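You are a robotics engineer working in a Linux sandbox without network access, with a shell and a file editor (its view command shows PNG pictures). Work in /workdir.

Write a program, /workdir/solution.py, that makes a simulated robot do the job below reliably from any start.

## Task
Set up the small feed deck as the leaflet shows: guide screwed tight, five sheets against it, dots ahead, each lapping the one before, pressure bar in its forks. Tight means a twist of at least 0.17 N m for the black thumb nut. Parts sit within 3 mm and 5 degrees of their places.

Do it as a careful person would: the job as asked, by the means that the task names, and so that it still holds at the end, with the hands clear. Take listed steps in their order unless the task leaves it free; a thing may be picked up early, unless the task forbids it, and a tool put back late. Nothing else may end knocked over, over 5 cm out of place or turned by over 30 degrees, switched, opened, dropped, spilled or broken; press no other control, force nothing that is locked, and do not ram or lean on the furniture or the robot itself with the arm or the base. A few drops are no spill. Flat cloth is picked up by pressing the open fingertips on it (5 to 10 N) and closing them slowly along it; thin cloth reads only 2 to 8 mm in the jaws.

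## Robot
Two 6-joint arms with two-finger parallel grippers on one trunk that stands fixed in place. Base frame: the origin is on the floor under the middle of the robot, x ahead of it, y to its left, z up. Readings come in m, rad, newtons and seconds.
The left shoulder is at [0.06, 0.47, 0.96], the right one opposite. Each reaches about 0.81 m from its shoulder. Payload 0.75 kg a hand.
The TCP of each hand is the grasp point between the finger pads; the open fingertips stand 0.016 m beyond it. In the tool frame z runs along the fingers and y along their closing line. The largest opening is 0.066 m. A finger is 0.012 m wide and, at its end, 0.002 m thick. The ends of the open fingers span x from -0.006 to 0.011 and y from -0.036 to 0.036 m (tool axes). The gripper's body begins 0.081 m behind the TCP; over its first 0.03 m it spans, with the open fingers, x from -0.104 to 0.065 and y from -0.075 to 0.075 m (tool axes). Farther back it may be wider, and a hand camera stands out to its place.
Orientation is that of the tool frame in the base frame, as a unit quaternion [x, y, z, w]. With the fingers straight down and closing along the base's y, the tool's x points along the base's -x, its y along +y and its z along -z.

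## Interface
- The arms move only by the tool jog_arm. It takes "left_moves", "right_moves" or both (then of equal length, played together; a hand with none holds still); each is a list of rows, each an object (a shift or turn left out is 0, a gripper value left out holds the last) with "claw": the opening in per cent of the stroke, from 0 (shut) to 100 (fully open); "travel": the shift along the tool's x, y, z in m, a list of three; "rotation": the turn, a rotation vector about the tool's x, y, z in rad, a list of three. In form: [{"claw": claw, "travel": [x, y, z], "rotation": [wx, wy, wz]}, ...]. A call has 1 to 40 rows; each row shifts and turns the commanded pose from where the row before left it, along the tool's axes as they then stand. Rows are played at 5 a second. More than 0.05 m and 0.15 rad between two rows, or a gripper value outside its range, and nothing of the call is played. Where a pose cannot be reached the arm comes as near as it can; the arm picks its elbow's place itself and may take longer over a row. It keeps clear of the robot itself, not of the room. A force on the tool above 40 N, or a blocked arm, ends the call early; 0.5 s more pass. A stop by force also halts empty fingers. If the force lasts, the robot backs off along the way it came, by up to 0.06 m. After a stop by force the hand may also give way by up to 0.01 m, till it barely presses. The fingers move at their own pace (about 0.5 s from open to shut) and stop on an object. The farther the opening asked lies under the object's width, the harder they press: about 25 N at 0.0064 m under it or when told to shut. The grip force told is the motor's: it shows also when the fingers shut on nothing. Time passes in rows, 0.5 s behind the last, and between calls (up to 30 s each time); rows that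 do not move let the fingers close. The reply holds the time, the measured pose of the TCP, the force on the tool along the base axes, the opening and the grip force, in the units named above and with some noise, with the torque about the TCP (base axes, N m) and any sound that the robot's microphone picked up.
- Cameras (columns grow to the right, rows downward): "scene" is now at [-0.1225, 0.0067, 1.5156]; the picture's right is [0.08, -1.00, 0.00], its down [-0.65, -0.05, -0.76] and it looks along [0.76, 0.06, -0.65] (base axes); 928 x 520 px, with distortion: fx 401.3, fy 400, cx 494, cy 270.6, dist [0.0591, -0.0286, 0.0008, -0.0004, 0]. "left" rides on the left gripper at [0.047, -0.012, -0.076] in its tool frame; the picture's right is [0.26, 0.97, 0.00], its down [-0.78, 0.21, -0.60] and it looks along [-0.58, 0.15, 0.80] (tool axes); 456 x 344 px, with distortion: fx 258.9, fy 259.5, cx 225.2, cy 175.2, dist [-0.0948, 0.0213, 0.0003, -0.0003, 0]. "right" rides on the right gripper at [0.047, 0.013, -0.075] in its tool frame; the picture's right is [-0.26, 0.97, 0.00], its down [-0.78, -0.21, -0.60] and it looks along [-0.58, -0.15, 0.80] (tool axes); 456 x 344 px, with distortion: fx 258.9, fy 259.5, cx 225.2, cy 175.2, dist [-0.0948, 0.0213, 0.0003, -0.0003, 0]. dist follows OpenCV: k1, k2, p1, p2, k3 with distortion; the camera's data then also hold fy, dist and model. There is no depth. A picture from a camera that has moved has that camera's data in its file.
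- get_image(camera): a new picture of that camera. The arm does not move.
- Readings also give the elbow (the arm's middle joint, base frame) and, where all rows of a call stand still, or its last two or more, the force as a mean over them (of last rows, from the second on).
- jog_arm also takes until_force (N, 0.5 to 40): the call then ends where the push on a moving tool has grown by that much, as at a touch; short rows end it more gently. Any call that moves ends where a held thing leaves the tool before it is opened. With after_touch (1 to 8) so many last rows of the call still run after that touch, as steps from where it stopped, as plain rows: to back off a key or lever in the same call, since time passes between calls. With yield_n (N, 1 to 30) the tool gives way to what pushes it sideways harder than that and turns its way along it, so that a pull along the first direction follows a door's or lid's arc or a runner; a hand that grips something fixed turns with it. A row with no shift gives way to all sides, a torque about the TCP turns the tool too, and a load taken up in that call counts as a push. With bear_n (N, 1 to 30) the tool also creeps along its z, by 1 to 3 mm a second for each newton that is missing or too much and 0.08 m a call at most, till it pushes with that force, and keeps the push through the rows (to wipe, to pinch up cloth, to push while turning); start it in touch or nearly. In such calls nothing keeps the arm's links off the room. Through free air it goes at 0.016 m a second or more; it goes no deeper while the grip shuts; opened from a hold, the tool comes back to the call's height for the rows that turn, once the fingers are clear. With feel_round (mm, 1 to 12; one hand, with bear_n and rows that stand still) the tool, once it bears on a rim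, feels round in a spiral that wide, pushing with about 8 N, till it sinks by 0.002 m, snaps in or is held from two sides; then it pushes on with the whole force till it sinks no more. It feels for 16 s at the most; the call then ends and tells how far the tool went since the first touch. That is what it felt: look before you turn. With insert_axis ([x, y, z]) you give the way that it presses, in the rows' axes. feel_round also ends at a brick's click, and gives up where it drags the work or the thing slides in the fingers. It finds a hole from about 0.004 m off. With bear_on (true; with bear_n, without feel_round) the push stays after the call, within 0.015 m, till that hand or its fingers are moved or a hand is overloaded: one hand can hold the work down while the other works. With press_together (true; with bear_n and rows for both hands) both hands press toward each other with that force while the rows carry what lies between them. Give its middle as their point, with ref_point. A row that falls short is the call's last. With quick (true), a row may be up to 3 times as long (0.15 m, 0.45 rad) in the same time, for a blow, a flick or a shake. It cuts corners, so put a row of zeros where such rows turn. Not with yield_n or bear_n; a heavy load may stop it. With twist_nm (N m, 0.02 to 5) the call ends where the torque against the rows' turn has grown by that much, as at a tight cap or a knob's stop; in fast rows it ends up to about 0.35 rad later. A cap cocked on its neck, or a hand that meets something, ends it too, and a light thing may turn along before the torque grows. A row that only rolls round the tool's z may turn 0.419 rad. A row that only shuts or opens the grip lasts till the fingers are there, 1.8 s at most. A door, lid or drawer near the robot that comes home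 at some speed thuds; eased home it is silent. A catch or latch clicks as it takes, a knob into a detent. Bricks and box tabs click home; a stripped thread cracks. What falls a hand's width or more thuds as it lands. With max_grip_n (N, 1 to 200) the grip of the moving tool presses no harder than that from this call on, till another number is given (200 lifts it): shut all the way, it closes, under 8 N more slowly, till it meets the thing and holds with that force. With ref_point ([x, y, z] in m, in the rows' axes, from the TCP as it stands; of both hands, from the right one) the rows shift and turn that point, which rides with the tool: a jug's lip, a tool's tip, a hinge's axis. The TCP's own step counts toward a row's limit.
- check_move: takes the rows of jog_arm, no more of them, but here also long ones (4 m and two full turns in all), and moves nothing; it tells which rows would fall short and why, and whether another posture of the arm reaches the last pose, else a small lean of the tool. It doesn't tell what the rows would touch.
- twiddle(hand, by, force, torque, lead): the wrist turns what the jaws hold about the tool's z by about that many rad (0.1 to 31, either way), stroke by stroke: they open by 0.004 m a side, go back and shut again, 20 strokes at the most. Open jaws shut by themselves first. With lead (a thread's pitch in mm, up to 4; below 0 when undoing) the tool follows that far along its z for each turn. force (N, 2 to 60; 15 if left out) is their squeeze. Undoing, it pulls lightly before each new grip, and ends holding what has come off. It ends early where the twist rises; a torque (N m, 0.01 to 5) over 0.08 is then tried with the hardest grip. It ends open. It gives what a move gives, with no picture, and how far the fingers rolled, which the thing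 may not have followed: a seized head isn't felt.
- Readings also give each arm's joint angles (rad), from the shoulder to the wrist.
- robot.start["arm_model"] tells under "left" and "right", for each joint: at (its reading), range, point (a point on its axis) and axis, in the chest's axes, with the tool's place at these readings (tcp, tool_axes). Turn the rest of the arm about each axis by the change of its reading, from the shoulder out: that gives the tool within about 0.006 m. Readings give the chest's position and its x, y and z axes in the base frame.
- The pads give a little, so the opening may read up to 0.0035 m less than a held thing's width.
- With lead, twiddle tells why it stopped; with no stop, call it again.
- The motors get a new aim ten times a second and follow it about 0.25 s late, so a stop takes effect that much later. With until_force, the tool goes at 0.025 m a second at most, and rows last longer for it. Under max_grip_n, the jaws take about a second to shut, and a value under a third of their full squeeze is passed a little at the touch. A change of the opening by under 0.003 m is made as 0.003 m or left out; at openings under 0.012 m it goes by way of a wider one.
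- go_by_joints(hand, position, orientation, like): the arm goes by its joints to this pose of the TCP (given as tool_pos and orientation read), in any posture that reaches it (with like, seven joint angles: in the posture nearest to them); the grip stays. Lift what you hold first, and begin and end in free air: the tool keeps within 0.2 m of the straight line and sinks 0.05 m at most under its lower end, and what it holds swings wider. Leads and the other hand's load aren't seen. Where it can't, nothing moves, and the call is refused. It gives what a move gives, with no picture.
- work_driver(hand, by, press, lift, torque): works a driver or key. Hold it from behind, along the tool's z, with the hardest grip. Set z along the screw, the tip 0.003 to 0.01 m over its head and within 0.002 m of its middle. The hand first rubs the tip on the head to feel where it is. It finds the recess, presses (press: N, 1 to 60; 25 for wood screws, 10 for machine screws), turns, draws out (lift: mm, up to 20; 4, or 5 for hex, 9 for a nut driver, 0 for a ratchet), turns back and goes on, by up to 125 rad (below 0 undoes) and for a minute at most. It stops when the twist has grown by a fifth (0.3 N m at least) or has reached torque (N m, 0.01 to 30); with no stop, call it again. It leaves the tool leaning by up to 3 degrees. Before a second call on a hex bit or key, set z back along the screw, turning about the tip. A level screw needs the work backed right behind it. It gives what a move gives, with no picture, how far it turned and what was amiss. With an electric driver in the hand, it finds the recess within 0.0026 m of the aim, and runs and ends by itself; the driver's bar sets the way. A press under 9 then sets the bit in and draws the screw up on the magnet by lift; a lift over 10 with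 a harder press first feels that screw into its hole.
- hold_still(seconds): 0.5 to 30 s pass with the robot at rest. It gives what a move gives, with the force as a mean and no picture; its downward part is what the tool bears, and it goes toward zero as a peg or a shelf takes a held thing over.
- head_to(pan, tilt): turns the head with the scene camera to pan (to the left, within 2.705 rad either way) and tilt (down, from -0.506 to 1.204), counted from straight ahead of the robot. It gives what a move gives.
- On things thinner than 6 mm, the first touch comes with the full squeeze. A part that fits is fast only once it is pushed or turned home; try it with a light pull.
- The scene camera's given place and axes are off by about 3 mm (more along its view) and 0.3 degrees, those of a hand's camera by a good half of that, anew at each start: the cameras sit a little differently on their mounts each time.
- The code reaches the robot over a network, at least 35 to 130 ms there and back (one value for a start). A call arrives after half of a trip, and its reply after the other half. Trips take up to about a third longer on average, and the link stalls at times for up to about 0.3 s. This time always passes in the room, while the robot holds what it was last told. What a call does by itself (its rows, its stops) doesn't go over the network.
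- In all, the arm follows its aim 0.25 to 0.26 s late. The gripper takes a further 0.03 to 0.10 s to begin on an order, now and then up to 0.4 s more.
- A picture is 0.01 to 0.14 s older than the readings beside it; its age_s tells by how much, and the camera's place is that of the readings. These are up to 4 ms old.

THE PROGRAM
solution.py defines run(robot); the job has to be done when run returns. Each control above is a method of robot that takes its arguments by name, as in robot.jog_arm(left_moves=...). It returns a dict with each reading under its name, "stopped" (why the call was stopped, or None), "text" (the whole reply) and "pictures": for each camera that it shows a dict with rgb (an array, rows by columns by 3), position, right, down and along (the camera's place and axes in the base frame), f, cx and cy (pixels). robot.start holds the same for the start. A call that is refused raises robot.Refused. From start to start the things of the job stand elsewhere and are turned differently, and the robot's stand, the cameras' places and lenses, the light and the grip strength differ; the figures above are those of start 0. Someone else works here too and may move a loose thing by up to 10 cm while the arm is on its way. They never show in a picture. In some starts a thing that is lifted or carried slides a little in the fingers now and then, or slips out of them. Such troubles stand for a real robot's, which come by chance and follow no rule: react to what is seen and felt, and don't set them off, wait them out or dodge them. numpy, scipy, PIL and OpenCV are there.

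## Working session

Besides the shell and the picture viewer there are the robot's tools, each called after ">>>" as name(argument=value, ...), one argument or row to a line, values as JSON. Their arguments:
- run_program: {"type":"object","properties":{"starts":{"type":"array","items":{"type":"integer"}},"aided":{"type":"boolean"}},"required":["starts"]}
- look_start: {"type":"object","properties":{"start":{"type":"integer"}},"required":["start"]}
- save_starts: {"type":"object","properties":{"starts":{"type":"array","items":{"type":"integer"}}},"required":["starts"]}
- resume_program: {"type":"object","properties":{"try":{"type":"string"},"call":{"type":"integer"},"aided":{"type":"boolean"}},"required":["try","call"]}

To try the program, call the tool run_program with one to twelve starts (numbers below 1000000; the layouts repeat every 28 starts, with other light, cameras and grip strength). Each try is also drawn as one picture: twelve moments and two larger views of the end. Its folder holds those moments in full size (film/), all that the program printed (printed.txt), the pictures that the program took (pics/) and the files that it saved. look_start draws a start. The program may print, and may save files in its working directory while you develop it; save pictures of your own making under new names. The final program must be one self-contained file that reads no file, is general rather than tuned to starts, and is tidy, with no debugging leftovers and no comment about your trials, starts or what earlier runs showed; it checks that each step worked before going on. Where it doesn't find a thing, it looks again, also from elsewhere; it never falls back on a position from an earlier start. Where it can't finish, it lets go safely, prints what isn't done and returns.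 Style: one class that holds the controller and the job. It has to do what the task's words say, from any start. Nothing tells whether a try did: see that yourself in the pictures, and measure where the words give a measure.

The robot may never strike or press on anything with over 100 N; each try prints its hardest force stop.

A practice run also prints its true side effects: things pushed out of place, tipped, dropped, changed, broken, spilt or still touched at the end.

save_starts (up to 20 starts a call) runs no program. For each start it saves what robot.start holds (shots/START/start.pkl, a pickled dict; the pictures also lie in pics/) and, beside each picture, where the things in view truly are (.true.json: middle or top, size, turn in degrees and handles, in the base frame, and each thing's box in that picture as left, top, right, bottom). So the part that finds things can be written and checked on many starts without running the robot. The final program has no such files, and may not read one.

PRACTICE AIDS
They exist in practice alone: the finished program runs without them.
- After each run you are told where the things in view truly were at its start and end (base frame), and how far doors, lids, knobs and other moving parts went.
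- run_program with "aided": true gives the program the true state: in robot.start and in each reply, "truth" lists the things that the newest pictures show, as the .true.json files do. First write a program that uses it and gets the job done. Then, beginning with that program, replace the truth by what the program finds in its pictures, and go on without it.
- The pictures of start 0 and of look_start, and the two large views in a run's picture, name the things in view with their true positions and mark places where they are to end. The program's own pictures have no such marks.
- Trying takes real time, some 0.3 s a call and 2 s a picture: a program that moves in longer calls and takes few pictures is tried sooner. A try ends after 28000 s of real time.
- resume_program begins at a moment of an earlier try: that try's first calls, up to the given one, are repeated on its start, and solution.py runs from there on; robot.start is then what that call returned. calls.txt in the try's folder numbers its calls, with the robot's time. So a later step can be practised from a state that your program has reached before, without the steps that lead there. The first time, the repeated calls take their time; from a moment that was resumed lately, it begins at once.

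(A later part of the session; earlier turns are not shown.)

```bash
cd /workdir && cat arm.py kinds.py job1.py
```

```text
# ---------------------------------------------------------------- the arms

DOWN = np.diag([-1.0, 1.0, -1.0])
FULL_OPENING = 0.066
PAD = np.array([2, 0, 10]) * MM
WRIST_REACH = 0.594
JOINT_LOW = np.array([-3.0, -1.75, 0.3, -2.0, 0.25, -2.95])
JOINT_HIGH = np.array([3.0, 1.19, 2.95, 2.0, 2.12, 2.95])
JOINT_PLAY = np.array([0.0045, 0.011, 0.0075, 0.003, 0.003, 0.008])
SAG = np.array([0, -0.02, -0.006, 0, 0, 0])
JOINT_LEVER = np.array([0.5, 0.55, 0.35, 0.2, 0.2, 0.06])

# Lines on the outline of an open finger (tool axes, mm): for the one farther from the camera, and the nearer one.
OUTLINE = (((-2.86, 33, 12), (-14.17, 33, -42)), ((0, 33, 16.42), (7, 33, 16.41)), ((9.3, 33.24, 13), (17.2, 48.86, -25))), \
          (((-1.62, 33, 12), (-6.46, 33, -42)), ((0, 33, 15.39), (7, 33, 15.05)), ((9.3, 34.63, 13), (17.2, 50.14, -25)))


def shoulder_of(side):
    return np.array([0.06, -0.47 * side, 0.96])


def forward(side, joints):
    """The tool's pose at these joint angles, and how it shifts and turns with each of them."""
    shoulder = shoulder_of(side)
    upper = about('z', side * joints[0]) @ about('y', joints[1])
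    fore = upper @ about('y', joints[2])
    rolled = fore @ about('z', side * joints[3])
    hand = rolled @ about('y', joints[4]) @ about('z', side * joints[5])
    elbow = shoulder + upper @ [0.06, 0, 0.3]
    wrist = elbow + 0.3 * fore[:, 2]
    tool = wrist + 0.2 * hand[:, 2]
    axes = np.array([side * UP, upper[:, 1], upper[:, 1], side * fore[:, 2], rolled[:, 1], side * hand[:, 2]])
    levers = tool - np.array([shoulder, shoulder, elbow, wrist, wrist, wrist])
    return frame(tool, hand), np.c_[np.cross(axes, levers), axes].T


def wrist_of(side, pose):
    return pose[:3, 3] - 0.2 * pose[:3, 2] - shoulder_of(side)


def joints_for(side, pose):
    wrist, upper, crank = wrist_of(side, pose), np.hypot(0.3, 0.06), np.arctan2(0.06, 0.3)
    heading = np.arctan2(wrist[1], wrist[0])
    bend = np.arccos(np.clip((wrist @ wrist - upper ** 2 - 0.09) / (0.6 * upper), -1, 1))
    lean = np.arctan2(np.hypot(*wrist[:2]), wrist[2]) - np.arctan2(0.3 * np.sin(bend), upper + 0.3 * np.cos(bend))
    hand = (about('z', heading) @ about('y', lean + bend)).T @ pose[:3, :3]
    return np.array([side * heading, lean - crank, bend + crank, side * np.arctan2(hand[1, 2], hand[0, 2]),
                     np.arccos(np.clip(hand[2, 2], -1, 1)), side * np.arctan2(hand[2, 1], -hand[2, 0])])


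def reachable(side, pose, limit=WRIST_REACH):
    if np.linalg.norm(wrist_of(side, pose)) > limit:
        return False
    joints = joints_for(side, pose)
    return bool(np.all((joints > JOINT_LOW) & (joints < JOINT_HIGH)))


def drawn_in(side, pose, limit=WRIST_REACH):
    """The pose, moved level toward the shoulder as far as needed to reach it."""
    wrist = wrist_of(side, pose)
    excess = np.hypot(*wrist[:2]) - np.sqrt(limit ** 2 - wrist[2] ** 2)
    return shifted(pose, -max(excess, 0) * unit(wrist * [1, 1, 0]))


def shifted(pose, shift):
    return frame(shift) @ pose


def tool_axes(heading, pitch=0.0, roll=0.0):
    """Fingers down, then pitched ahead and rolled to the left, for a hand that faces this heading."""
    return about('z', heading) @ about('x', roll) @ about('y', -pitch) @ DOWN


def between(start, end, pace, turn_pace=0.12):
    """Poses at even steps on the straight way to the end."""
    step = gap(start, end)
    count = int(max(np.linalg.norm(step[:3]) / pace, np.linalg.norm(step[3:]) / turn_pace)) + 1
    return [nudged(start, step * (i + 1) / count, start[:3, 3]) for i in range(count)]


def hand_points(opening):
    """Points on the hand (tool axes), and how far each should keep from things."""
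    points = []
    for z in (16, 12, 8, 3, -3, -10, -18, -28, -38, -48, -58, -66):
        back, front = np.interp(-z, (-16, 66), (-5, -17)), np.interp(-z, (-16, 25, 50, 66), (9, 18, 30, 24))
        thickness = np.interp(-z, (-16, 25, 45), (2, 16, 27))
        points += [(x, side * (opening / MM / 2 + y), z) for x in (back, (back + front) / 2, front)
                   for y in (0, thickness) for side in (-1, 1)]
    points += [(x, y, z) for x in (-30, 0, 30) for y in np.arange(-75, 76, 15) for z in (-81, -100)]
    points += [(x, y, z) for x in (-104, -70, 48, 65) for y in (-30, -10, 10, 30) for z in (-81, -111)]
    points += [(x, y, z) for x in (-35, 35) for y in (-35, 35) for z in (-140, -170, -200)]
    points = np.array(points) * MM
    return points, np.interp(-points[:, 2], (-0.016, 0.02, 0.08), (0.8 * MM, 3 * MM, 6 * MM))


def hand_solids(opening):
    """Boxes round the hand and its fingers."""
    half = opening / MM / 2
    steps = (((-6, 12), 5, (4, 17)), ((-8, 15), 10, (-10, 4)), ((-11, 20), 17, (-25, -10)), ((-18, 31), 28, (-66, -25)))
    return HAND + [box(x, (side * half, side * (half + thickness)), z, 'any') for x, thickness, z in steps for side in (-1, 1)]


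def grip_at(x, y, floor, heading, pitch):
    """The tool's pose with the pads at a place (mm) and the fingertips down to a level; angles in degrees."""
    axes = tool_axes(np.radians(heading), np.radians(pitch))
    height = floor + 6 * abs(axes[2, 2]) + 7 * abs(axes[2, 0])
    return frame(np.array([x, y, height]) * MM - axes @ PAD, axes)


def outline_edges(view, tool, near_side):
    """The open fingers' outline as expected edges."""
    points, pixels, normals = [], [], []
    for side in (-1, 1):
        middle = project(view, carry(tool, np.array([5, 36 * side, -5]) * MM))
        for ends, count in zip(OUTLINE[int(side == near_side)], (16, 5, 12)):
            line = carry(tool, np.linspace(*np.array(ends) * [1, side, 1] * MM, count))
            spots = project(view, line)
            normal = unit(np.gradient(spots, axis=0))[:, ::-1] * [-1, 1]
            points.append(line), pixels.append(spots)
            normals.append(normal * np.sign(((spots - middle) * normal).sum()))
    shade = np.ones((sum(map(len, points)), 3))
    return SimpleNamespace(points=np.vstack(points), pixels=np.vstack(pixels), normals=np.vstack(normals),
                           outer=110 * shade, inner=30 * shade)


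def mount_from_fingers(views, mount):
    """Where the camera truly sits on the tool, from pictures that show the open fingers."""
    mount = mount.copy()
    for reach in (14, 10, 6, 4, 3, 2):
        firmness, pull = np.eye(3) / (3 * MM) ** 2, np.zeros(3)
        for view in views:
            view = SimpleNamespace(**{**vars(view), 'pose': mount})
            edges = outline_edges(view, np.eye(4), np.sign(mount[1, 3]))
            offsets, sureness = find_edges(view, edges, reach)
            slopes = edge_slopes(view, edges, np.zeros(3))[:, :3]
            weights = sureness / (1 + (offsets / (0.5 * reach)) ** 2) ** 2 * (edges.pixels[:, 1] < len(view.rgb) - 5)
            firmness += slopes.T @ (slopes * weights[:, None])
            pull += slopes.T @ (weights * offsets)
        mount[:3, 3] -= np.linalg.solve(firmness, pull)
    return mount


# ---------------------------------------------------------------- how each kind of part is held and put down

def spread_of(level, height, tilt, yaw):
    """Covariance of a pose from its likely errors in mm and degrees."""
    return np.diag(np.r_[np.array([level, level, height]) * MM, np.radians([tilt, tilt, yaw])] ** 2)


def pose_at(x, y, z, yaw=0.0):
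    """A level pose from mm and degrees."""
    return frame(np.array([x, y, z]) * MM, about('z', np.radians(yaw)))


def turned_ways(axis, degrees, price):
    """Turns of a part about one of its own axes, each with its cost."""
    return [(price * (angle / 45) ** 2, frame(axes=about(axis, np.radians(angle)))) for angle in degrees]


def raised_ways(lifts, rolls):
    """Poses from which a sheet may be let go: lifted a little, and with its front edge tipped up."""
    rear = np.array([0, -SHEET_HALF_WIDTH * MM, 0])
    return [(lift / 8 + (roll / 13) ** 2, nudged(np.eye(4), np.r_[0, 0, lift * MM, np.radians(roll), 0, 0], rear))
            for lift in lifts for roll in rolls]


# grips: where the tool may hold the part; ways and releases: how else the part may be posed at its pick and its
# place; stages: where on the deck it may be put down between two grips; play: how it may sit in the fingers.
AS_IT_IS = turned_ways('z', [0], 0)
ANY_HEADING = turned_ways('z', range(-135, 136, 15), 0.02)
KINDS = SimpleNamespace(
    guide=SimpleNamespace(
        name='guide', solids=GUIDE, lying=pose_at(0, 0, 0.5), round=False,
        width=3 * MM, opening=26 * MM, release=20 * MM, force=200, play=(1, 0.5, 0.6, 3, 1, 0.7),
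        grips=[((pitch / 35) ** 2 + (x / 25) ** 2, grip_at(x, WALL_Y, PLATE + 3, 0, pitch))
               for x in (0, -15, -30) for pitch in (0, 10, 20, 30, 38, 45, -12, -25)],
        ways=AS_IT_IS, releases=AS_IT_IS, stages=[pose_at(-5, y, BELT) for y in (-30, 16, -76)]),
    nut=SimpleNamespace(
        name='nut', solids=NUT, lying=pose_at(0, 0, 0.5), round=True,
        width=24.2 * MM, opening=40 * MM, release=36 * MM, force=200, play=(1.5, 0.5, 0.4, 0.3, 0.5, 0.3),
        grips=[((pitch / 22) ** 2, grip_at(1, 0, 2.5, 0, pitch)) for pitch in (0, 10, 20, 28, 35, 42, 48, -15, -30)],
        ways=ANY_HEADING, releases=ANY_HEADING, stages=[pose_at(-90, y, BELT) for y in (32, 0, -60, -92)]),
    sheet=SimpleNamespace(
        name='sheet', solids=SHEET, lying=pose_at(0, 0, 9.4), round=False,
        width=54.4 * MM, opening=FULL_OPENING, release=60 * MM, force=8, play=(2, 1, 1.5, 1, 2, 1),
        grips=[((pitch / 40) ** 2 + (x / 35) ** 2, grip_at(x * way, 0, -2.5, 90 - 90 * way, pitch))
               for way in (1, -1) for x in (0, -10, -28, -45, 10, 28) for pitch in (0, 12, 22, 32, 40, -15)],
        ways=AS_IT_IS, releases=raised_ways((2, 4.5, 7, 10), (0, 5, 10, 15, 20)),
        stages=[pose_at(x, -30, BELT, -90) for x in (-100, -55, -10)]),
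    bar=SimpleNamespace(
        name='bar', solids=BAR, lying=frame([0, 0, 22 * MM], about('y', -0.044)), round=False,
        width=8 * MM, opening=24 * MM, release=20 * MM, force=200, play=(2, 0.5, 1.5, 0.3, 3, 0.7),
        grips=[((pitch / 30) ** 2 + abs(x - 30) / 100, grip_at(x + 0.25 * pitch, 0, -9, 0, pitch))
               for x in (30, -28) for pitch in (0, 10, 20, -10, -20, -28)],
        ways=turned_ways('x', (0, 15, -15, 30, -30), 2), releases=turned_ways('x', range(-48, 49, 8), 1.5), stages=[]))
GUIDE_PLACE, BAR_PLACE = pose_at(2.4, 78.5, BED), pose_at(FORK_X, 0, 66, -90)


# ---------------------------------------------------------------- what the readings miss

# The error of an arm: its joints' offsets, a shift and turn of its base, a shift of the tool,
# and a shift and turn that hold only near the present posture.
ERROR_SIZES = np.array([0.012, 0.015, 0.015, 0.05, 0.05, 0.05] + [0.007] * 3 + [0.005] * 3 + [0.001] * 3
                       + [0.0007] * 3 + [0.003] * 3)


def error_slopes(pose):
    """How the errors other than the joints' shift and turn the tool."""
    eye, zero = np.eye(3), np.zeros((3, 3))
    lever = np.cross(eye, pose[:3, 3] - [0.45, 0, 0.78]).T
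    return np.block([[eye, lever, pose[:3, :3], eye, zero], [zero, eye, zero, zero, eye]])


def true_of(arm, read):
    pose, _ = forward(arm.side, joints_for(arm.side, read) + arm.error[:6])
    return nudged(pose, error_slopes(pose) @ arm.error[6:], pose[:3, 3])


def joints_to(arm, target):
    """The joint readings at which the tool truly stands at the target, or as near as it reaches."""
    pose = nudged(target, -error_slopes(target) @ arm.error[6:], target[:3, 3])
    return joints_for(arm.side, drawn_in(arm.side, pose, WRIST_REACH + 0.005)) - arm.error[:6]


class FeedDeckJob:
    """Controls both arms and sets up the feed deck."""

    def __init__(self, robot):
        self.robot = robot
        self.arms = [self.new_arm('left', -1), self.new_arm('right', 1)]
        self.deck = None
        self.parts = []

    def new_arm(self, name, side):
        start = self.robot.start
        read = self.reading(start, name)
        mount = inverse(read) @ make_view(start['pictures'][name]).pose
        return SimpleNamespace(name=name, side=side, read=read, aim=read, tool=read, given_mount=mount, mount=mount,
                               width=start[name + '_gripper_width'], angles=start[name + '_joint angles'],
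                               parked=False, aim_known=False, held=None, grip=None, origin=None, lead=np.zeros(6),
                               error=np.zeros(len(ERROR_SIZES)), doubt=np.diag(ERROR_SIZES ** 2))

    # ------------------------------------------------------------ readings

    @staticmethod
    def reading(reply, name):
        return frame(reply[name + '_tool_pos'], Rotation.from_quat(reply[name + '_orientation']).as_matrix())

    def note(self, arm, read):
        """Takes in a new reading of the tool's pose; what was known only of the old posture fades."""
        step = gap(arm.read, read)
        fade = np.ones(len(ERROR_SIZES))
        fade[-6:] = np.exp(-(np.linalg.norm(step[:3]) + 0.2 * np.linalg.norm(step[3:])) / 0.2)
        arm.error = arm.error * fade
        arm.doubt = arm.doubt * np.outer(fade, fade) + np.diag((1 - fade ** 2) * ERROR_SIZES ** 2)
        arm.read, arm.tool = read, true_of(arm, read)
        if arm.held:
            arm.held.pose = arm.tool @ inverse(arm.grip)

    def take_in(self, arm, reply):
        self.note(arm, self.reading(reply, arm.name))
        arm.width, arm.angles = reply[arm.name + '_gripper_width'], reply[arm.name + '_joint angles']
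        return reply

    @staticmethod
    def holds(arm, kind):
        return max(kind.width - 0.0045, 0.0008) < arm.width < kind.width + 0.004

    # ------------------------------------------------------------ moving

    def play(self, arm, aims, **options):
        """Takes the commanded pose through these poses; a number among them is an opening."""
        rows = []
        for aim in aims:
            if np.isscalar(aim):
                rows.append({'claw': float(np.clip(100 * aim / FULL_OPENING, 0, 100))})
                continue
            for pose in between(arm.aim, aim, 0.049, 0.148):
                step = inverse(arm.aim) @ pose
                rows.append({'travel': step[:3, 3].tolist(), 'rotation': turn_of(step).tolist()})
                arm.aim = pose
        for first in range(0, len(rows), 40):
            reply = self.take_in(arm, self.robot.jog_arm(**{arm.name + '_moves': rows[first:first + 40]}, **options))
            if reply['stopped']:
                arm.aim, arm.aim_known = arm.read, False
                break
        if arm.held and not self.holds(arm, arm.held.kind):
            part, arm.held = arm.held, None
            part.lost = True
            raise RuntimeError('the %s slipped out of the fingers' % part.kind.name)
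        return reply

    def renew_aim(self, arm):
        """Sets the commanded pose anew, since a stop leaves it known only roughly. Needs free air."""
        aim = forward(arm.side, joints_for(arm.side, arm.read) + SAG)[0]
        try:
            self.take_in(arm, self.robot.go_by_joints(
                hand=arm.name, position=aim[:3, 3].tolist(), like=list(arm.angles),
                orientation=Rotation.from_matrix(aim[:3, :3]).as_quat().tolist()))
        except self.robot.Refused:
            return
        arm.aim, arm.lead, arm.aim_known = aim, SAG, True

    def steer(self, arm, path, **options):
        """Goes through joint readings, leading each joint by the play that its friction gives it."""
        arm.parked = False
        start = joints = joints_for(arm.side, arm.read)
        way, aims = np.zeros(6), []
        for wanted in path:
            if not np.isscalar(wanted):
                moving = np.abs(wanted - joints) * JOINT_LEVER > 0.3 * MM
                way, joints = np.where(moving, np.sign(wanted - joints), way), np.where(moving, wanted, joints)
                wanted = forward(arm.side, wanted + arm.lead + way * JOINT_PLAY)[0]
            aims.append(wanted)
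        return self.play(arm, aims, **options), start, way

    def glide(self, arm, path, **options):
        """Steers through free air, and learns where the middle of each joint's play now lies."""
        reply, start, way = self.steer(arm, path, **options)
        if reply['stopped']:
            raise RuntimeError('the %s arm was stopped: %s' % (arm.name, reply['stopped']))
        joints = joints_for(arm.side, arm.read)
        off = joints_for(arm.side, arm.aim) - joints - arm.lead
        slid = np.clip(way * (joints - start) / JOINT_PLAY - 0.2, 0, 0.8)
        arm.lead = arm.lead + np.where(np.abs(off) > JOINT_PLAY, 0.8 * (off - np.sign(off) * JOINT_PLAY),
                                       slid * (off - way * JOINT_PLAY))
        return reply

    def follow(self, arm, poses, **options):
        return self.glide(arm, [pose if np.isscalar(pose) else joints_to(arm, pose) for pose in poses], **options)

    def go(self, arm, target, pace=0.035, **options):
        return self.follow(arm, between(arm.tool, target, pace), **options)

    def correction(self, arm, target, weights):
        """Joint readings that mend the tool's error with little movement of the stiffest joints."""
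        joints = joints_for(arm.side, arm.read)
        slopes = forward(arm.side, joints)[1] * weights[:, None]
        miss, cost = gap(arm.tool, target) * weights, (8 * JOINT_PLAY * JOINT_LEVER) ** 2
        step = np.linalg.solve(slopes.T @ slopes + np.diag(cost), slopes.T @ miss)
        cost = np.where(np.abs(step) * JOINT_LEVER > 0.4 * MM, cost, 1e3)
        return joints + np.linalg.solve(slopes.T @ slopes + np.diag(cost), slopes.T @ miss)

    def settle(self, arm, target, level=0.7, height=1.0, yaw=1.0, tries=8):
        """Corrects the tool's pose till it is within these limits (mm and degrees) of the target."""
        weights = 0.7 * MM / np.r_[np.array([level, level, height]) * MM, np.radians([1.2, 1.2, yaw])]
        for attempt in range(tries + 1):
            miss = gap(arm.tool, target) * weights / (0.7 * MM)
            if max(np.hypot(*miss[:2]), abs(miss[2]), np.hypot(*miss[3:5]), abs(miss[5])) < 1 + 0.06 * attempt:
                return True
            if attempt < tries:
                self.glide(arm, [self.correction(arm, target, weights)])
        return False

    def stir(self, arm, radius, twist, turns=3):
        """Circles the tool level from the wrist, out to a radius and back, while it twists to and fro."""
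        joints = joints_for(arm.side, arm.read)
        slopes = forward(arm.side, joints)[1][[0, 1, 5], 3:]
        shares = np.linspace(0, 1, 9 * turns + 1)[1:]
        reach, angles = radius * np.abs(np.sin(np.pi * shares)) ** 0.7, 2 * np.pi * turns * shares
        steps = np.c_[reach * np.cos(angles), reach * np.sin(angles), twist * np.sin(1.67 * angles)]
        steps[-1] = 0
        self.steer(arm, [joints + np.r_[0, 0, 0, np.linalg.solve(slopes, step)] for step in steps])

    def travel(self, arm, target):
        """Goes up, across and down to a pose, with the other arm out of the way."""
        for other in self.arms:
            if other is not arm and not other.parked:
                self.park(other)
        self.cross(arm, target)

    def route(self, arm, target, height):
        """The poses of a way up, across at this height or above, and down."""
        stops = [shifted(pose, UP * max(self.ground() + height - pose[2, 3], 0)) for pose in (arm.tool, target)]
        if np.linalg.norm(gap(*stops)[3:]) > 2.0:
            middle = forward(arm.side, sum(joints_for(arm.side, pose) for pose in stops) / 2)[0]
            stops.insert(1, frame((stops[0][:3, 3] + stops[1][:3, 3]) / 2, middle[:3, :3]))
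        across = [pose for start, end in zip(stops, stops[1:]) for pose in between(start, end, 0.03)]
        return between(arm.tool, stops[0], 0.025), [stops[0]] + across, between(stops[-1], target, 0.025)

    def cross(self, arm, target):
        """Goes up, across and down to a pose; what the hand holds is carried no higher than it must be."""
        step, heights, points = gap(arm.tool, target), [0.125], hand_points(arm.width)[0]
        if np.linalg.norm(step[:2]) < 0.015 and np.linalg.norm(step[3:]) < 0.15:
            heights = [0.0]
        elif arm.held:
            outline = np.vstack([edges_of(solid, UP, 15 * MM)[0] for solid in arm.held.solids])
            heights, points = np.arange(0.06, 0.16, 0.012), np.vstack([points, carry(inverse(arm.grip), outline)])
        for height in heights:
            up, across, down = self.route(arm, target, height)
            if all(distances(self.obstacles(arm.held), carry(pose, points)).min() > 0.016 for pose in across):
                break
        if not arm.aim_known:
            self.follow(arm, up)
            self.renew_aim(arm)
            up = []
        self.follow(arm, up + across + down)

    def park(self, arm):
        self.cross(arm, frame([0.3, -0.52 * arm.side, 1.08], DOWN))
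        arm.parked = True

    def ground(self):
        return TABLE_HEIGHT if self.deck is None else self.deck[2, 3]

    # ------------------------------------------------------------ looking

    def look(self, arm):
        """A picture from the hand's camera, with the pose that this camera truly has."""
        view = make_view(self.robot.get_image(camera=arm.name)['pictures'][arm.name])
        self.note(arm, view.pose @ inverse(arm.given_mount))
        view.pose = arm.tool @ arm.mount
        hide_fingers(view, arm.mount, arm.width)
        return view

    def bodies(self, but=None):
        """The board and the parts whose places are known."""
        return [(BOARD, self.deck)] + [(part.solids, part.pose) for part in self.parts if part is not but and not part.lost]

    def obstacles(self, but=None):
        if self.deck is None:
            return []
        return [(DECK, self.deck), (LEAFLET[0], self.deck @ LEAFLET[1]), (ARM_PLATE, np.eye(4))] + self.bodies(but)

    def other_hand(self, arm):
        return [(hand_solids(other.width), other.tool) for other in self.arms if other is not arm and not other.parked]

    def locate_hand(self, arm, view):
        """Corrects the arm's errors by how the deck lies in a picture of its camera."""
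        pivot, deck, others = arm.tool[:3, 3], [(DECK, self.deck)], self.bodies() + self.other_hand(arm)
        slopes = np.c_[forward(arm.side, joints_for(arm.side, arm.tool))[1], error_slopes(arm.tool)]
        spread = slopes @ arm.doubt @ slopes.T
        angle = np.sqrt(np.trace(spread[3:, 3:]))
        step, reaches = np.zeros(6), (7, 4, 2.5, 2)
        if angle > 0.015:
            aim = search_aim(view, deck, others, min(3 * angle, 0.15))
            step, reaches = np.r_[np.cross(aim, pivot - view.pose[:3, 3]), aim], (12, 10, 8, 6, 4, 2.5, 2)
        fit = fit_edges(view, deck, others, pivot, spread, reaches, step=step, along=True)
        if fit.share < 0.45 or fit.count < 40:
            return False
        gain = arm.doubt @ slopes.T @ np.linalg.inv(spread)
        wanted, before = inverse(nudged(np.eye(4), fit.step, pivot)) @ arm.tool, arm.error
        for _ in range(3):
            arm.error = before + gain @ (gap(true_of(arm, arm.read), wanted) + slopes @ (arm.error - before))
        arm.doubt = arm.doubt - gain @ (spread - fit.spread) @ gain.T
        self.note(arm, arm.read)
        view.pose = arm.tool @ arm.mount
        return True

    def viewpoint(self, arm, point, height, swing=0.0, pitch=0.0, roll=0.0):
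        """A pose with the tool this high over the board from which the hand's camera sees a point."""
        way = point - shoulder_of(arm.side)
        axes = tool_axes(np.arctan2(way[1], way[0]) + swing, pitch, roll)
        along, offset = axes @ arm.mount[:3, 2], axes @ arm.mount[:3, 3]
        eye = point + along * (self.ground() + height + offset[2] - point[2]) / along[2]
        pose = drawn_in(arm.side, frame(eye - offset, axes), WRIST_REACH - 0.01)
        return shifted(pose, UP * max(PLATE_TOP + 0.05 - pose[2, 3], 0) * (pose[0, 3] < PLATE_FRONT + 0.13))

    def calibrate(self, arm):
        """Learns where the camera sits on the hand, and how the arm's readings err, from views of the deck."""
        shots, mounts = [], [arm.given_mount]
        middle = carry(self.deck, [0.01, 0, BED * MM])
        for height, swing, pitch, roll in ((0.2, 0, 0, 0), (0.14, 0.5, 0.3, 0), (0.16, -0.5, -0.1, 0.15), (0.14, 0, 0.2, -0.25)):
            self.travel(arm, self.viewpoint(arm, middle, height, swing * arm.side, pitch, roll * arm.side))
            self.take_in(arm, self.robot.hold_still(seconds=0.5))
            shots.append(make_view(self.robot.get_image(camera=arm.name)['pictures'][arm.name]))
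            mounts.append(inverse(arm.read) @ shots[-1].pose)
        arm.given_mount = nudged(mounts[0], np.mean([gap(mounts[0], mount) for mount in mounts], 0), mounts[0][:3, 3])
        arm.mount = mount_from_fingers(shots, arm.given_mount)
        seen = 0
        for view in shots:
            self.note(arm, view.pose @ inverse(arm.given_mount))
            view.pose = arm.tool @ arm.mount
            hide_fingers(view, arm.mount, arm.width)
            seen += self.locate_hand(arm, view)
        return seen >= 3

    def overview(self, pan=0.0, tilt=0.95):
        """A picture from the head with both arms out of the way."""
        for arm in self.arms:
            if not arm.parked:
                self.park(arm)
        self.robot.head_to(pan=pan, tilt=tilt)
        return make_view(self.robot.get_image(camera='scene')['pictures']['scene'])

    def find_deck(self, view):
        guess = frame([0.48, 0, TABLE_HEIGHT])
        best = None
        for pose in search_level(view, DECK, guess, [], (0.2, 0.3), np.radians([0, -5, 5, -10, 10]), 2.0, 3):
            fit = fit_edges(view, [(DECK, pose)], [(BOARD, pose)], pose[:3, 3], spread_of(20, 15, 0.2, 4),
                            (5, 4, 3, 2, 2), 6 * MM, along=True)
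            if fit.share > 0.45 and (best is None or fit.count > best[0]):
                best = fit.count, nudged(pose, fit.step, pose[:3, 3])
        if best:
            self.deck = frame(best[1][:3, 3], about('z', yaw_of(best[1])))
        return bool(best)
```

```bash
cd /workdir && cat job2.py job3.py main.py
```

```text
    # ------------------------------------------------------------ finding the parts

    def fit_part(self, part, view, pose, spread, reaches, hidden_by=()):
        """How well a part fits a picture near a pose, and the pose that fits best."""
        others = [(DECK, self.deck)] + self.bodies(part) + list(hidden_by)
        fit = fit_edges(view, [(part.solids, pose)], others, pose[:3, 3], spread, reaches, 2 * MM)
        return (fit.share if fit.count >= 20 else 0.0), nudged(pose, fit.step, pose[:3, 3])

    def spot(self, part, view, pose, span, yaws, least=0.6):
        """Searches a picture for a part about a pose, and takes the best match if it is good enough."""
        others = [(DECK, self.deck)] + self.bodies(part)
        near = np.linalg.norm(pose[:3, 3] - view.pose[:3, 3]) < 0.5
        ground, taken = (others, ()) if max(span) < 0.03 else (others[1:2], [(DECK_BLOCK, self.deck)] + others[2:])
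        guesses = search_level(view, part.solids, pose, ground, span, np.radians([0] if part.kind.round else yaws),
                               3.0 if near else 1.5, 1 if max(span) < 0.03 else 4, taken)
        spread = spread_of(4, 0.3, 0.2, 1) if part.kind.round else spread_of(4, 1.5, 0.7, 3)
        fits = [self.fit_part(part, view, guess, spread, (7, 5, 3, 2, 2) if near else (3, 2.5, 2, 2)) for guess in guesses]
        share, pose = max(fits, key=lambda fit: fit[0], default=(0, None))
        if share >= least:
            part.pose, part.lost = pose, False
        return share >= least

    def search(self, part):
        """Looks for a part all over the board."""
        view = self.overview()
        if not self.spot(part, view, self.deck @ part.kind.lying, (0.22, 0.45), (0, -4, 4), 0.68):
            raise RuntimeError('the %s was not found' % part.kind.name)

    def survey(self):
        """Finds the deck and what parts the head can see, and calibrates both hands."""
        view, self.parts = self.overview(), []
        if not self.find_deck(view):
            raise RuntimeError('the deck was not found')
        for kind, count in ((KINDS.sheet, 5), (KINDS.bar, 1), (KINDS.guide, 1), (KINDS.nut, 2)):
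            for _ in range(count):
                part = SimpleNamespace(kind=kind, solids=kind.solids, pose=None, lost=True, task=None)
                self.parts.append(part)
                self.spot(part, view, self.deck @ kind.lying, (0.22, 0.45), (0, -4, 4), 0.68)
        for arm in self.arms:
            if not self.calibrate(arm):
                raise RuntimeError('the %s hand could not see the deck' % arm.name)

    # ------------------------------------------------------------ planning

    def clear(self, tool, opening, part, pose):
        """Whether the hand keeps off all things, with the part at this pose."""
        points, margins = hand_points(opening)
        return bool(np.all(distances(self.obstacles(part) + [(part.solids, pose)], carry(tool, points)) > margins))

    def strain(self, arm, tool):
        """The cost of a pose for an arm, which grows toward the end of its reach."""
        tool = shifted(tool, -arm.error[6:9])
        if not reachable(arm.side, tool):
            return np.inf
        return (max(np.linalg.norm(wrist_of(arm.side, tool)) - 0.565, 0) / 0.025) ** 2

    def cheapest(self, arm, part, grip, poses, opening):
        """Of some poses of a part, each with its cost, the best at which an arm can hold it by a grip."""
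        priced = [(cost + self.strain(arm, pose @ grip), pose) for cost, pose in poses]
        for cost, pose in sorted(priced, key=lambda pair: pair[0]):
            if cost < np.inf and self.clear(pose @ grip, opening, part, pose):
                return cost, pose
        return np.inf, None

    def plan_move(self, part, pose, place):
        """The best arm and grip that take a part from a pose to a place."""
        kind, best = part.kind, SimpleNamespace(cost=np.inf)
        starts, ends = [(cost, pose @ way) for cost, way in kind.ways], [(cost, place @ way) for cost, way in kind.releases]
        for cost, grip in sorted(kind.grips, key=lambda pair: pair[0]):
            for arm in self.arms:
                first, start = self.cheapest(arm, part, grip, starts, kind.opening) if cost < best.cost else (np.inf, None)
                if cost + first < best.cost:
                    second, end = self.cheapest(arm, part, grip, ends, kind.release)
                    if cost + first + second < best.cost:
                        best = SimpleNamespace(cost=cost + first + second, arm=arm, grip=grip, start=start, end=end,
                                               place=place, staged=False)
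        return best

    def plan(self, part, place):
        """The first move on a part's way to its place: straight there, or to a stage where it is gripped anew."""
        best = self.plan_move(part, part.pose, place)
        for stage in [self.deck @ stage for stage in part.kind.stages]:
            outline = carry(stage, np.vstack([edges_of(solid, UP, 10 * MM)[0] for solid in part.solids]))
            if best.cost > STAGING_COST and distances(self.bodies(part), outline).min() > 6 * MM:
                first = self.plan_move(part, part.pose, stage)
                first.cost += STAGING_COST
                first.cost += self.plan_move(part, stage, place).cost if first.cost < best.cost else 0
                if first.cost < best.cost:
                    best, first.staged = first, True
        return best

    # ------------------------------------------------------------ picking up and putting down

    def set_opening(self, arm, opening, **options):
        return self.play(arm, [opening], **options)

    def vantage(self, tool, part):
        """A pose above a grip from which the hand's camera sees what it grips."""
        pose = shifted(tool, 0.05 * (UP - 0.8 * tool[:3, 2] * [1, 1, 0]))
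        return pose if self.clear(shifted(pose, -0.01 * UP), FULL_OPENING, part, part.pose) else shifted(tool, 0.05 * UP)

    def inspect(self, arm, part):
        """Looks whether a part lies about where it is thought to, and where exactly."""
        view = self.look(arm)
        self.locate_hand(arm, view)
        part.lost = not self.spot(part, view, part.pose, (0.015, 0.015), (0, -3, 3), 0.45)
        if part.lost:
            raise RuntimeError('the %s is not where it should be' % part.kind.name)

    def let_go(self, arm, opening):
        """Opens the fingers, draws them up and opens them all the way."""
        arm.held = None
        self.set_opening(arm, opening)
        self.follow(arm, between(arm.tool, shifted(arm.tool, 0.05 * UP), 0.012) + [FULL_OPENING])

    def pick(self, part, plan):
        """Looks at a part from just above, grips it and lifts it."""
        arm, kind = plan.arm, part.kind
        part.pose = plan.start
        self.travel(arm, self.vantage(part.pose @ plan.grip, part))
        self.inspect(arm, part)
        target = part.pose @ plan.grip
        self.follow(arm, [kind.opening] + between(arm.tool, shifted(target, 0.02 * UP), 0.02))
        self.settle(arm, shifted(target, 0.018 * UP), 1.5, 3, 1.5)
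        self.go(arm, shifted(target, 0.003 * UP), 0.007)
        self.settle(arm, target, 1.0, 0.8, 1.0)
        spread = spread_of(1.5, 0.3 if kind.round else 1.5, 0.3, 0.7)
        share, pose = self.fit_part(part, self.look(arm), part.pose, spread, (5, 3, 2, 2))
        if share > 0.35:
            part.pose = pose
            self.settle(arm, part.pose @ plan.grip, 1.0, 0.8, 1.0)
        self.set_opening(arm, 0.0, max_grip_n=kind.force) if share > 0.35 or kind.round else None
        if not self.holds(arm, kind):
            part.lost = True
            raise RuntimeError('the %s was not between the fingers' % kind.name)
        arm.held, arm.grip, arm.origin = part, inverse(part.pose) @ arm.tool, part.pose
        self.go(arm, shifted(arm.tool, 0.025 * UP), 0.008)

    def check_hold(self, arm):
        """Finds where the held part now sits in the fingers, and where the hand truly is."""
        part, view = arm.held, self.look(arm)
        self.locate_hand(arm, view)
        axes, pivot = np.kron(np.eye(2), part.pose[:3, :3]), carry(arm.tool, PAD)
        play, slide = (axes @ np.diag((np.array(sizes) * np.repeat([MM, np.pi / 180], 3)) ** 2) @ axes.T
                       for sizes in (part.kind.play, np.maximum(part.kind.play, (5, 0, 5, 0, 8, 0))))
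        usual, slid = (fit_edges(view, [(part.solids, part.pose)], [(DECK, self.deck)] + self.bodies(part), pivot, spread,
                                 reaches, 2 * MM)
                       for spread, reaches in ((play, (6, 4, 3, 2, 2)), (slide, (22, 16, 12, 8, 5, 3, 2, 2))))
        fit = slid if slid.share > usual.share + 0.15 and slid.count > usual.count else usual
        if fit.count >= 15:
            part.pose = nudged(part.pose, fit.step, pivot)
            arm.grip = inverse(part.pose) @ arm.tool

    def lower(self, arm, place, heights, level=0.8, yaw=0.5):
        """Takes the held part down through these heights (mm) over a place."""
        for height in heights:
            self.settle(arm, shifted(place @ arm.grip, height * MM * UP), level, 1.0, yaw, tries=2)

    def put_down(self, arm, pose):
        self.lower(arm, pose, (18, 10, 4, 0.5), 1.2, 1.0)
        self.let_go(arm, arm.held.kind.release)

    def fetch(self, part, place):
        """Gets a part into the hand that can fit it, and holds it over its place."""
        for _ in range(3):
            if part.lost:
                self.search(part)
            plan = self.plan(part, place)
            if plan.cost == np.inf:
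                part.lost = True
                raise RuntimeError('no hand can take the %s to its place' % part.kind.name)
            self.pick(part, plan)
            self.travel(plan.arm, shifted(plan.end @ plan.arm.grip, 0.032 * UP))
            self.check_hold(plan.arm)
            if not plan.staged:
                return plan
            self.put_down(plan.arm, plan.end)
            part.pose = plan.place
        raise RuntimeError('the %s could not be passed on' % part.kind.name)

    def part_for(self, task, kind, place):
        """The part that was chosen for a task; at first, the spare one that is easiest to bring there."""
        if not any(part.task == task for part in self.parts):
            spare = [part for part in self.parts if part.kind is kind and part.task is None]
            min(spare, key=lambda part: np.inf if part.lost else min(self.plan_move(part, part.pose, place).cost, 99)).task = task
        return next(part for part in self.parts if part.task == task)

    def confirm(self, arm, part, place, level, height, degrees):
        """Looks whether a part that was let go lies within these limits (mm, degrees) of its place."""
        tool, part.pose = shifted(arm.tool, -0.05 * UP), place
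        self.go(arm, self.vantage(tool, part))
        self.inspect(arm, part)
        miss = gap(place, part.pose)
        turned = 0 if part.kind.round else np.arccos(min(place[:3, 0] @ part.pose[:3, 0], 1))
        if np.hypot(*miss[:2]) > level * MM or abs(miss[2]) > height * MM or turned > np.radians(degrees):
            raise RuntimeError('the %s lies %.1f mm off its place' % (part.kind.name, np.linalg.norm(miss[:3]) / MM))

    # ------------------------------------------------------------ the guide

    def droop(self, arm):
        """How far, in degrees, the held guide is rolled in the fingers."""
        part, axes = arm.held, np.kron(np.eye(2), arm.held.pose[:3, :3])
        spread = axes @ np.diag(np.r_[np.full(3, 0.2 * MM), np.radians([5, 0.5, 0.3])] ** 2) @ axes.T
        fit = fit_edges(self.look(arm), [(part.solids, part.pose)], [(DECK, self.deck)], carry(arm.tool, PAD), spread,
                        (14, 10, 7, 5, 3, 2, 2), 2 * MM)
        return np.degrees(fit.step[3:] @ part.pose[:3, 0]) if fit.share > 0.35 else np.nan

    def fit_guide(self):
        """Stirs the guide on the tops of the studs till both holes take them, and lowers it onto the bed."""
        place = self.deck @ GUIDE_PLACE
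        guide = self.part_for('guide', KINDS.guide, place)
        arm = self.fetch(guide, place).arm
        for shift in ((0, 0), (3, 0), (-3, 0), (0, 2), (0, -2)):
            aim = place @ pose_at(*shift, 0)
            self.go(arm, shifted(aim @ arm.grip, 0.029 * UP), 0.01)
            free = self.droop(arm)
            self.lower(arm, aim, (25, 22, 19, 16.5), yaw=0.4)
            for height in (15, 14, 12):
                self.stir(arm, 2.5 * MM, 0.012)
                self.lower(arm, aim, [height], 1.5, 0.8)
            if self.droop(arm) - free < 3:
                break
        else:
            raise RuntimeError('the holes of the guide did not find the studs')
        self.lower(arm, place, (9, 6, 3, 0.5), 2.0, 1.0)
        self.let_go(arm, guide.kind.release)
        self.confirm(arm, guide, place, 2.5, 3, 1.5)
        guide.pose = place @ pose_at(0, gap(place, guide.pose)[:3] @ place[:3, 1] / MM, 0)

    # ------------------------------------------------------------ the nuts

    def set_nut(self, stud):
        """Puts a nut on the tip of a stud, where it drops onto the start of the thread."""
        top = self.deck @ pose_at(*stud, STUD_TOP)
        nut = self.part_for(stud, KINDS.nut, top)
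        plan = self.fetch(nut, top)
        arm = plan.arm

        def sunk():
            return (top[2, 3] - nut.pose[2, 3]) / MM

        for _ in range(4):
            self.go(arm, shifted(plan.end @ arm.grip, 0.012 * UP), 0.01)
            self.check_hold(arm)
            self.lower(arm, plan.end, (9, 6, 3), 0.6, 3)
            self.steer(arm, [joints_to(arm, shifted(arm.tool, -depth * MM * UP)) for depth in (3, 6, 9)])
            if sunk() < 4:
                down = (-UP @ arm.tool[:3, :3]).tolist()
                self.play(arm, [arm.aim] * 5, bear_n=5, feel_round=4, insert_axis=down)
                arm.aim, arm.aim_known = arm.read, False
            if sunk() >= 4:
                break
        else:
            raise RuntimeError('the nut did not find its stud')
        self.let_go(arm, nut.kind.release)
        self.confirm(arm, nut, self.deck @ pose_at(*stud, BED + PLATE + THREAD), 3, 3, 0)

    def plan_strokes(self, nut):
        """The arm and the grip that turn a nut farthest at a stroke, and the headings between which they do."""
        best, headings = SimpleNamespace(cost=np.inf), np.radians(np.arange(-220, 221, 5))
        for arm in self.arms:
            outward = nut.pose[:3, 3] - shoulder_of(arm.side)
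            middle = np.argmin(np.abs(headings - np.arctan2(outward[1], outward[0]) + yaw_of(nut.pose)))
            for pitch in (0, 10, 18, 25, 31, 37, 43, 48):
                grip, ends = grip_at(-2 if pitch == 0 else 0, 0, 3, 0, pitch), []
                for way in (1, -1):
                    count = 0
                    for heading in headings[middle::way][:26 if pitch == 0 else 14]:
                        tool = nut.pose @ frame(axes=about('z', heading)) @ grip
                        if self.strain(arm, tool) == np.inf or not self.clear(tool, nut.kind.opening, nut, nut.pose):
                            break
                        count += 1
                    ends.append(headings[middle] + way * np.radians(5) * (count - 1))
                cost = 230 / (ends[0] - ends[1]) + 2 * pitch if ends[0] > ends[1] + 0.4 else np.inf
                if cost < best.cost:
                    best = SimpleNamespace(cost=cost, arm=arm, grip=grip, first=ends[0], last=ends[1])
        return best

    def swing(self, nut, plan, heading):
        """The tool's poses on its way round a nut to a heading."""
        now = self.heading_on(nut, plan)
        return [nut.pose @ frame(axes=about('z', angle)) @ plan.grip
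                for angle in np.linspace(now, heading, int(abs(heading - now) / 0.13) + 2)[1:]]

    @staticmethod
    def heading_on(nut, plan):
        middle = (plan.first + plan.last) / 2
        return middle + yaw_of(frame(axes=about('z', -middle)) @ inverse(nut.pose) @ plan.arm.tool @ inverse(plan.grip))

    def stroke(self, nut, plan, angle, twist):
        """Grips a nut anew and turns it clockwise, by an angle or till the twist has grown by this much.

        Gives how far it went, and whether the twist was reached.
        """
        arm = plan.arm
        poses = self.swing(nut, plan, plan.first)
        self.follow(arm, [nut.kind.opening] + poses)
        self.settle(arm, poses[-1], 1.2, 1.3, 4, tries=4)
        self.set_opening(arm, 0.0, max_grip_n=nut.kind.force)
        if not self.holds(arm, nut.kind):
            raise RuntimeError('the nut was not between the fingers')
        poses = self.swing(nut, plan, max(plan.first - angle, plan.last))
        stop = self.steer(arm, [joints_to(arm, pose) for pose in poses], twist_nm=twist)[0]['stopped']
        if stop and 'torque' not in stop:
            raise RuntimeError('the turning of the nut was stopped: ' + stop)
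        reached = self.heading_on(nut, plan)
        if stop:
            self.steer(arm, [joints_to(arm, pose) for pose in self.swing(nut, plan, max(reached - 0.3, plan.last))])
        return plan.first - reached, bool(stop)

    def screw_nut(self, stud):
        """Runs a nut down stroke by stroke, and tightens it."""
        seat = self.deck @ pose_at(*stud, BED + PLATE)
        nut = self.part_for(stud, KINDS.nut, seat)
        nut.pose, nut.lost = seat, False
        plan = self.plan_strokes(nut)
        if plan.cost == np.inf:
            raise RuntimeError('no hand can turn the nut')
        arm, turned, firm = plan.arm, 0.0, 0
        nut.pose = shifted(seat, THREAD * MM * UP)
        start = nut.pose @ frame(axes=about('z', plan.first)) @ plan.grip
        self.travel(arm, self.vantage(start, nut))
        self.locate_hand(arm, self.look(arm))
        self.follow(arm, [nut.kind.opening] + between(arm.tool, shifted(start, 0.02 * UP), 0.02))
        self.settle(arm, shifted(start, 0.02 * UP), 1.5, 3, 4)
        self.go(arm, start, 0.007)
        while firm < 3:
            if turned > 2 * np.pi * (THREAD + 3):
                raise RuntimeError('the nut does not come tight')
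            nut.pose = shifted(seat, max(THREAD - turned / (2 * np.pi), 1.5) * MM * UP)
            angle, stiff = self.stroke(nut, plan, 0.8 if firm else 2 * np.pi, TIGHT if firm else SNUG)
            turned, firm = turned + angle, firm + 1 if stiff else 0
        self.let_go(arm, nut.kind.opening)
        self.confirm(arm, nut, seat, 3, 2, 0)

    # ------------------------------------------------------------ the sheets and the bar

    def lay_sheet(self, number):
        """Lays a sheet against the guide with its tail at a red mark, lapping the one before."""
        lap = np.arcsin(SHEET_THICKNESS / SHEET_STEP) if number else 0.0
        place = self.deck @ pose_at(TAILS[number] + SHEET_HALF_WIDTH, SHEET_Y, BELT, -90)
        place = place @ raised_ways([0], [np.degrees(lap)])[0][1]
        sheet = self.part_for(number, KINDS.sheet, place)
        plan = self.fetch(sheet, place)
        arm, aside = plan.arm, shifted(plan.end, -3 * MM * self.deck[:3, 1])
        self.lower(arm, aside, (20, 12, 6), 1.2, 0.8)
        self.check_hold(arm)
        self.lower(arm, aside, [1.5], 1.0, 0.6)
        self.settle(arm, plan.end @ arm.grip, 0.6, 1.0, 0.5)
        self.let_go(arm, sheet.kind.release)
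        self.confirm(arm, sheet, place, 2.7, 2.5, 2.5)

    def fit_bar(self):
        """Lowers the pressure bar into both forks."""
        place = self.deck @ BAR_PLACE
        bar = self.part_for('bar', KINDS.bar, place)
        plan = self.fetch(bar, place)
        self.lower(plan.arm, plan.end, (26, 20), 0.8, 0.3)
        self.check_hold(plan.arm)
        self.lower(plan.arm, plan.end, (17, 14), 0.7, 0.3)
        self.lower(plan.arm, plan.end, (10, 6, 3, 1), 1.2, 0.5)
        self.let_go(plan.arm, bar.kind.release)
        self.confirm(plan.arm, bar, place, 3, 3, 1.5)

    # ------------------------------------------------------------ the whole job

    def recover(self):
        """Puts back what a hand still holds, and frees the hands."""
        for arm in self.arms:
            if arm.held:
                self.go(arm, shifted(arm.tool, 0.03 * UP), 0.01)
                self.travel(arm, shifted(arm.origin @ arm.grip, 0.03 * UP))
                self.put_down(arm, arm.origin)
            elif not arm.parked:
                self.let_go(arm, min(arm.width + 0.016, FULL_OPENING))

    def attempt(self, step, *arguments):
        """Tries a step till it works, five times at the most."""
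        for number in range(5):
            try:
                if number:
                    self.recover()
                step(*arguments)
                return True
            except (RuntimeError, self.robot.Refused) as setback:
                print('Setback: %s.' % setback)
        return False

    def steps(self):
        steps = [('finding the deck and the parts', self.survey), ('the guide on its studs', self.fit_guide)]
        for name, stud in zip(('far', 'near'), STUDS):
            steps += [('the %s nut on its stud' % name, self.set_nut, stud), ('the %s nut tight' % name, self.screw_nut, stud)]
        steps += [('sheet %d' % (number + 1), self.lay_sheet, number) for number in range(len(TAILS))]
        return steps + [('the pressure bar in its forks', self.fit_bar)]

    def withdraw(self):
        self.recover()
        for arm in self.arms:
            if not arm.parked:
                self.park(arm)

    def run(self):
        steps = self.steps()
        while steps and self.attempt(*steps[0][1:]):
            steps.pop(0)
        self.attempt(self.withdraw)
        print('Not done: %s.' % ', '.join(step[0] for step in steps) if steps else 'The feed deck is set up.')


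def run(robot):
    FeedDeckJob(robot).run()
```

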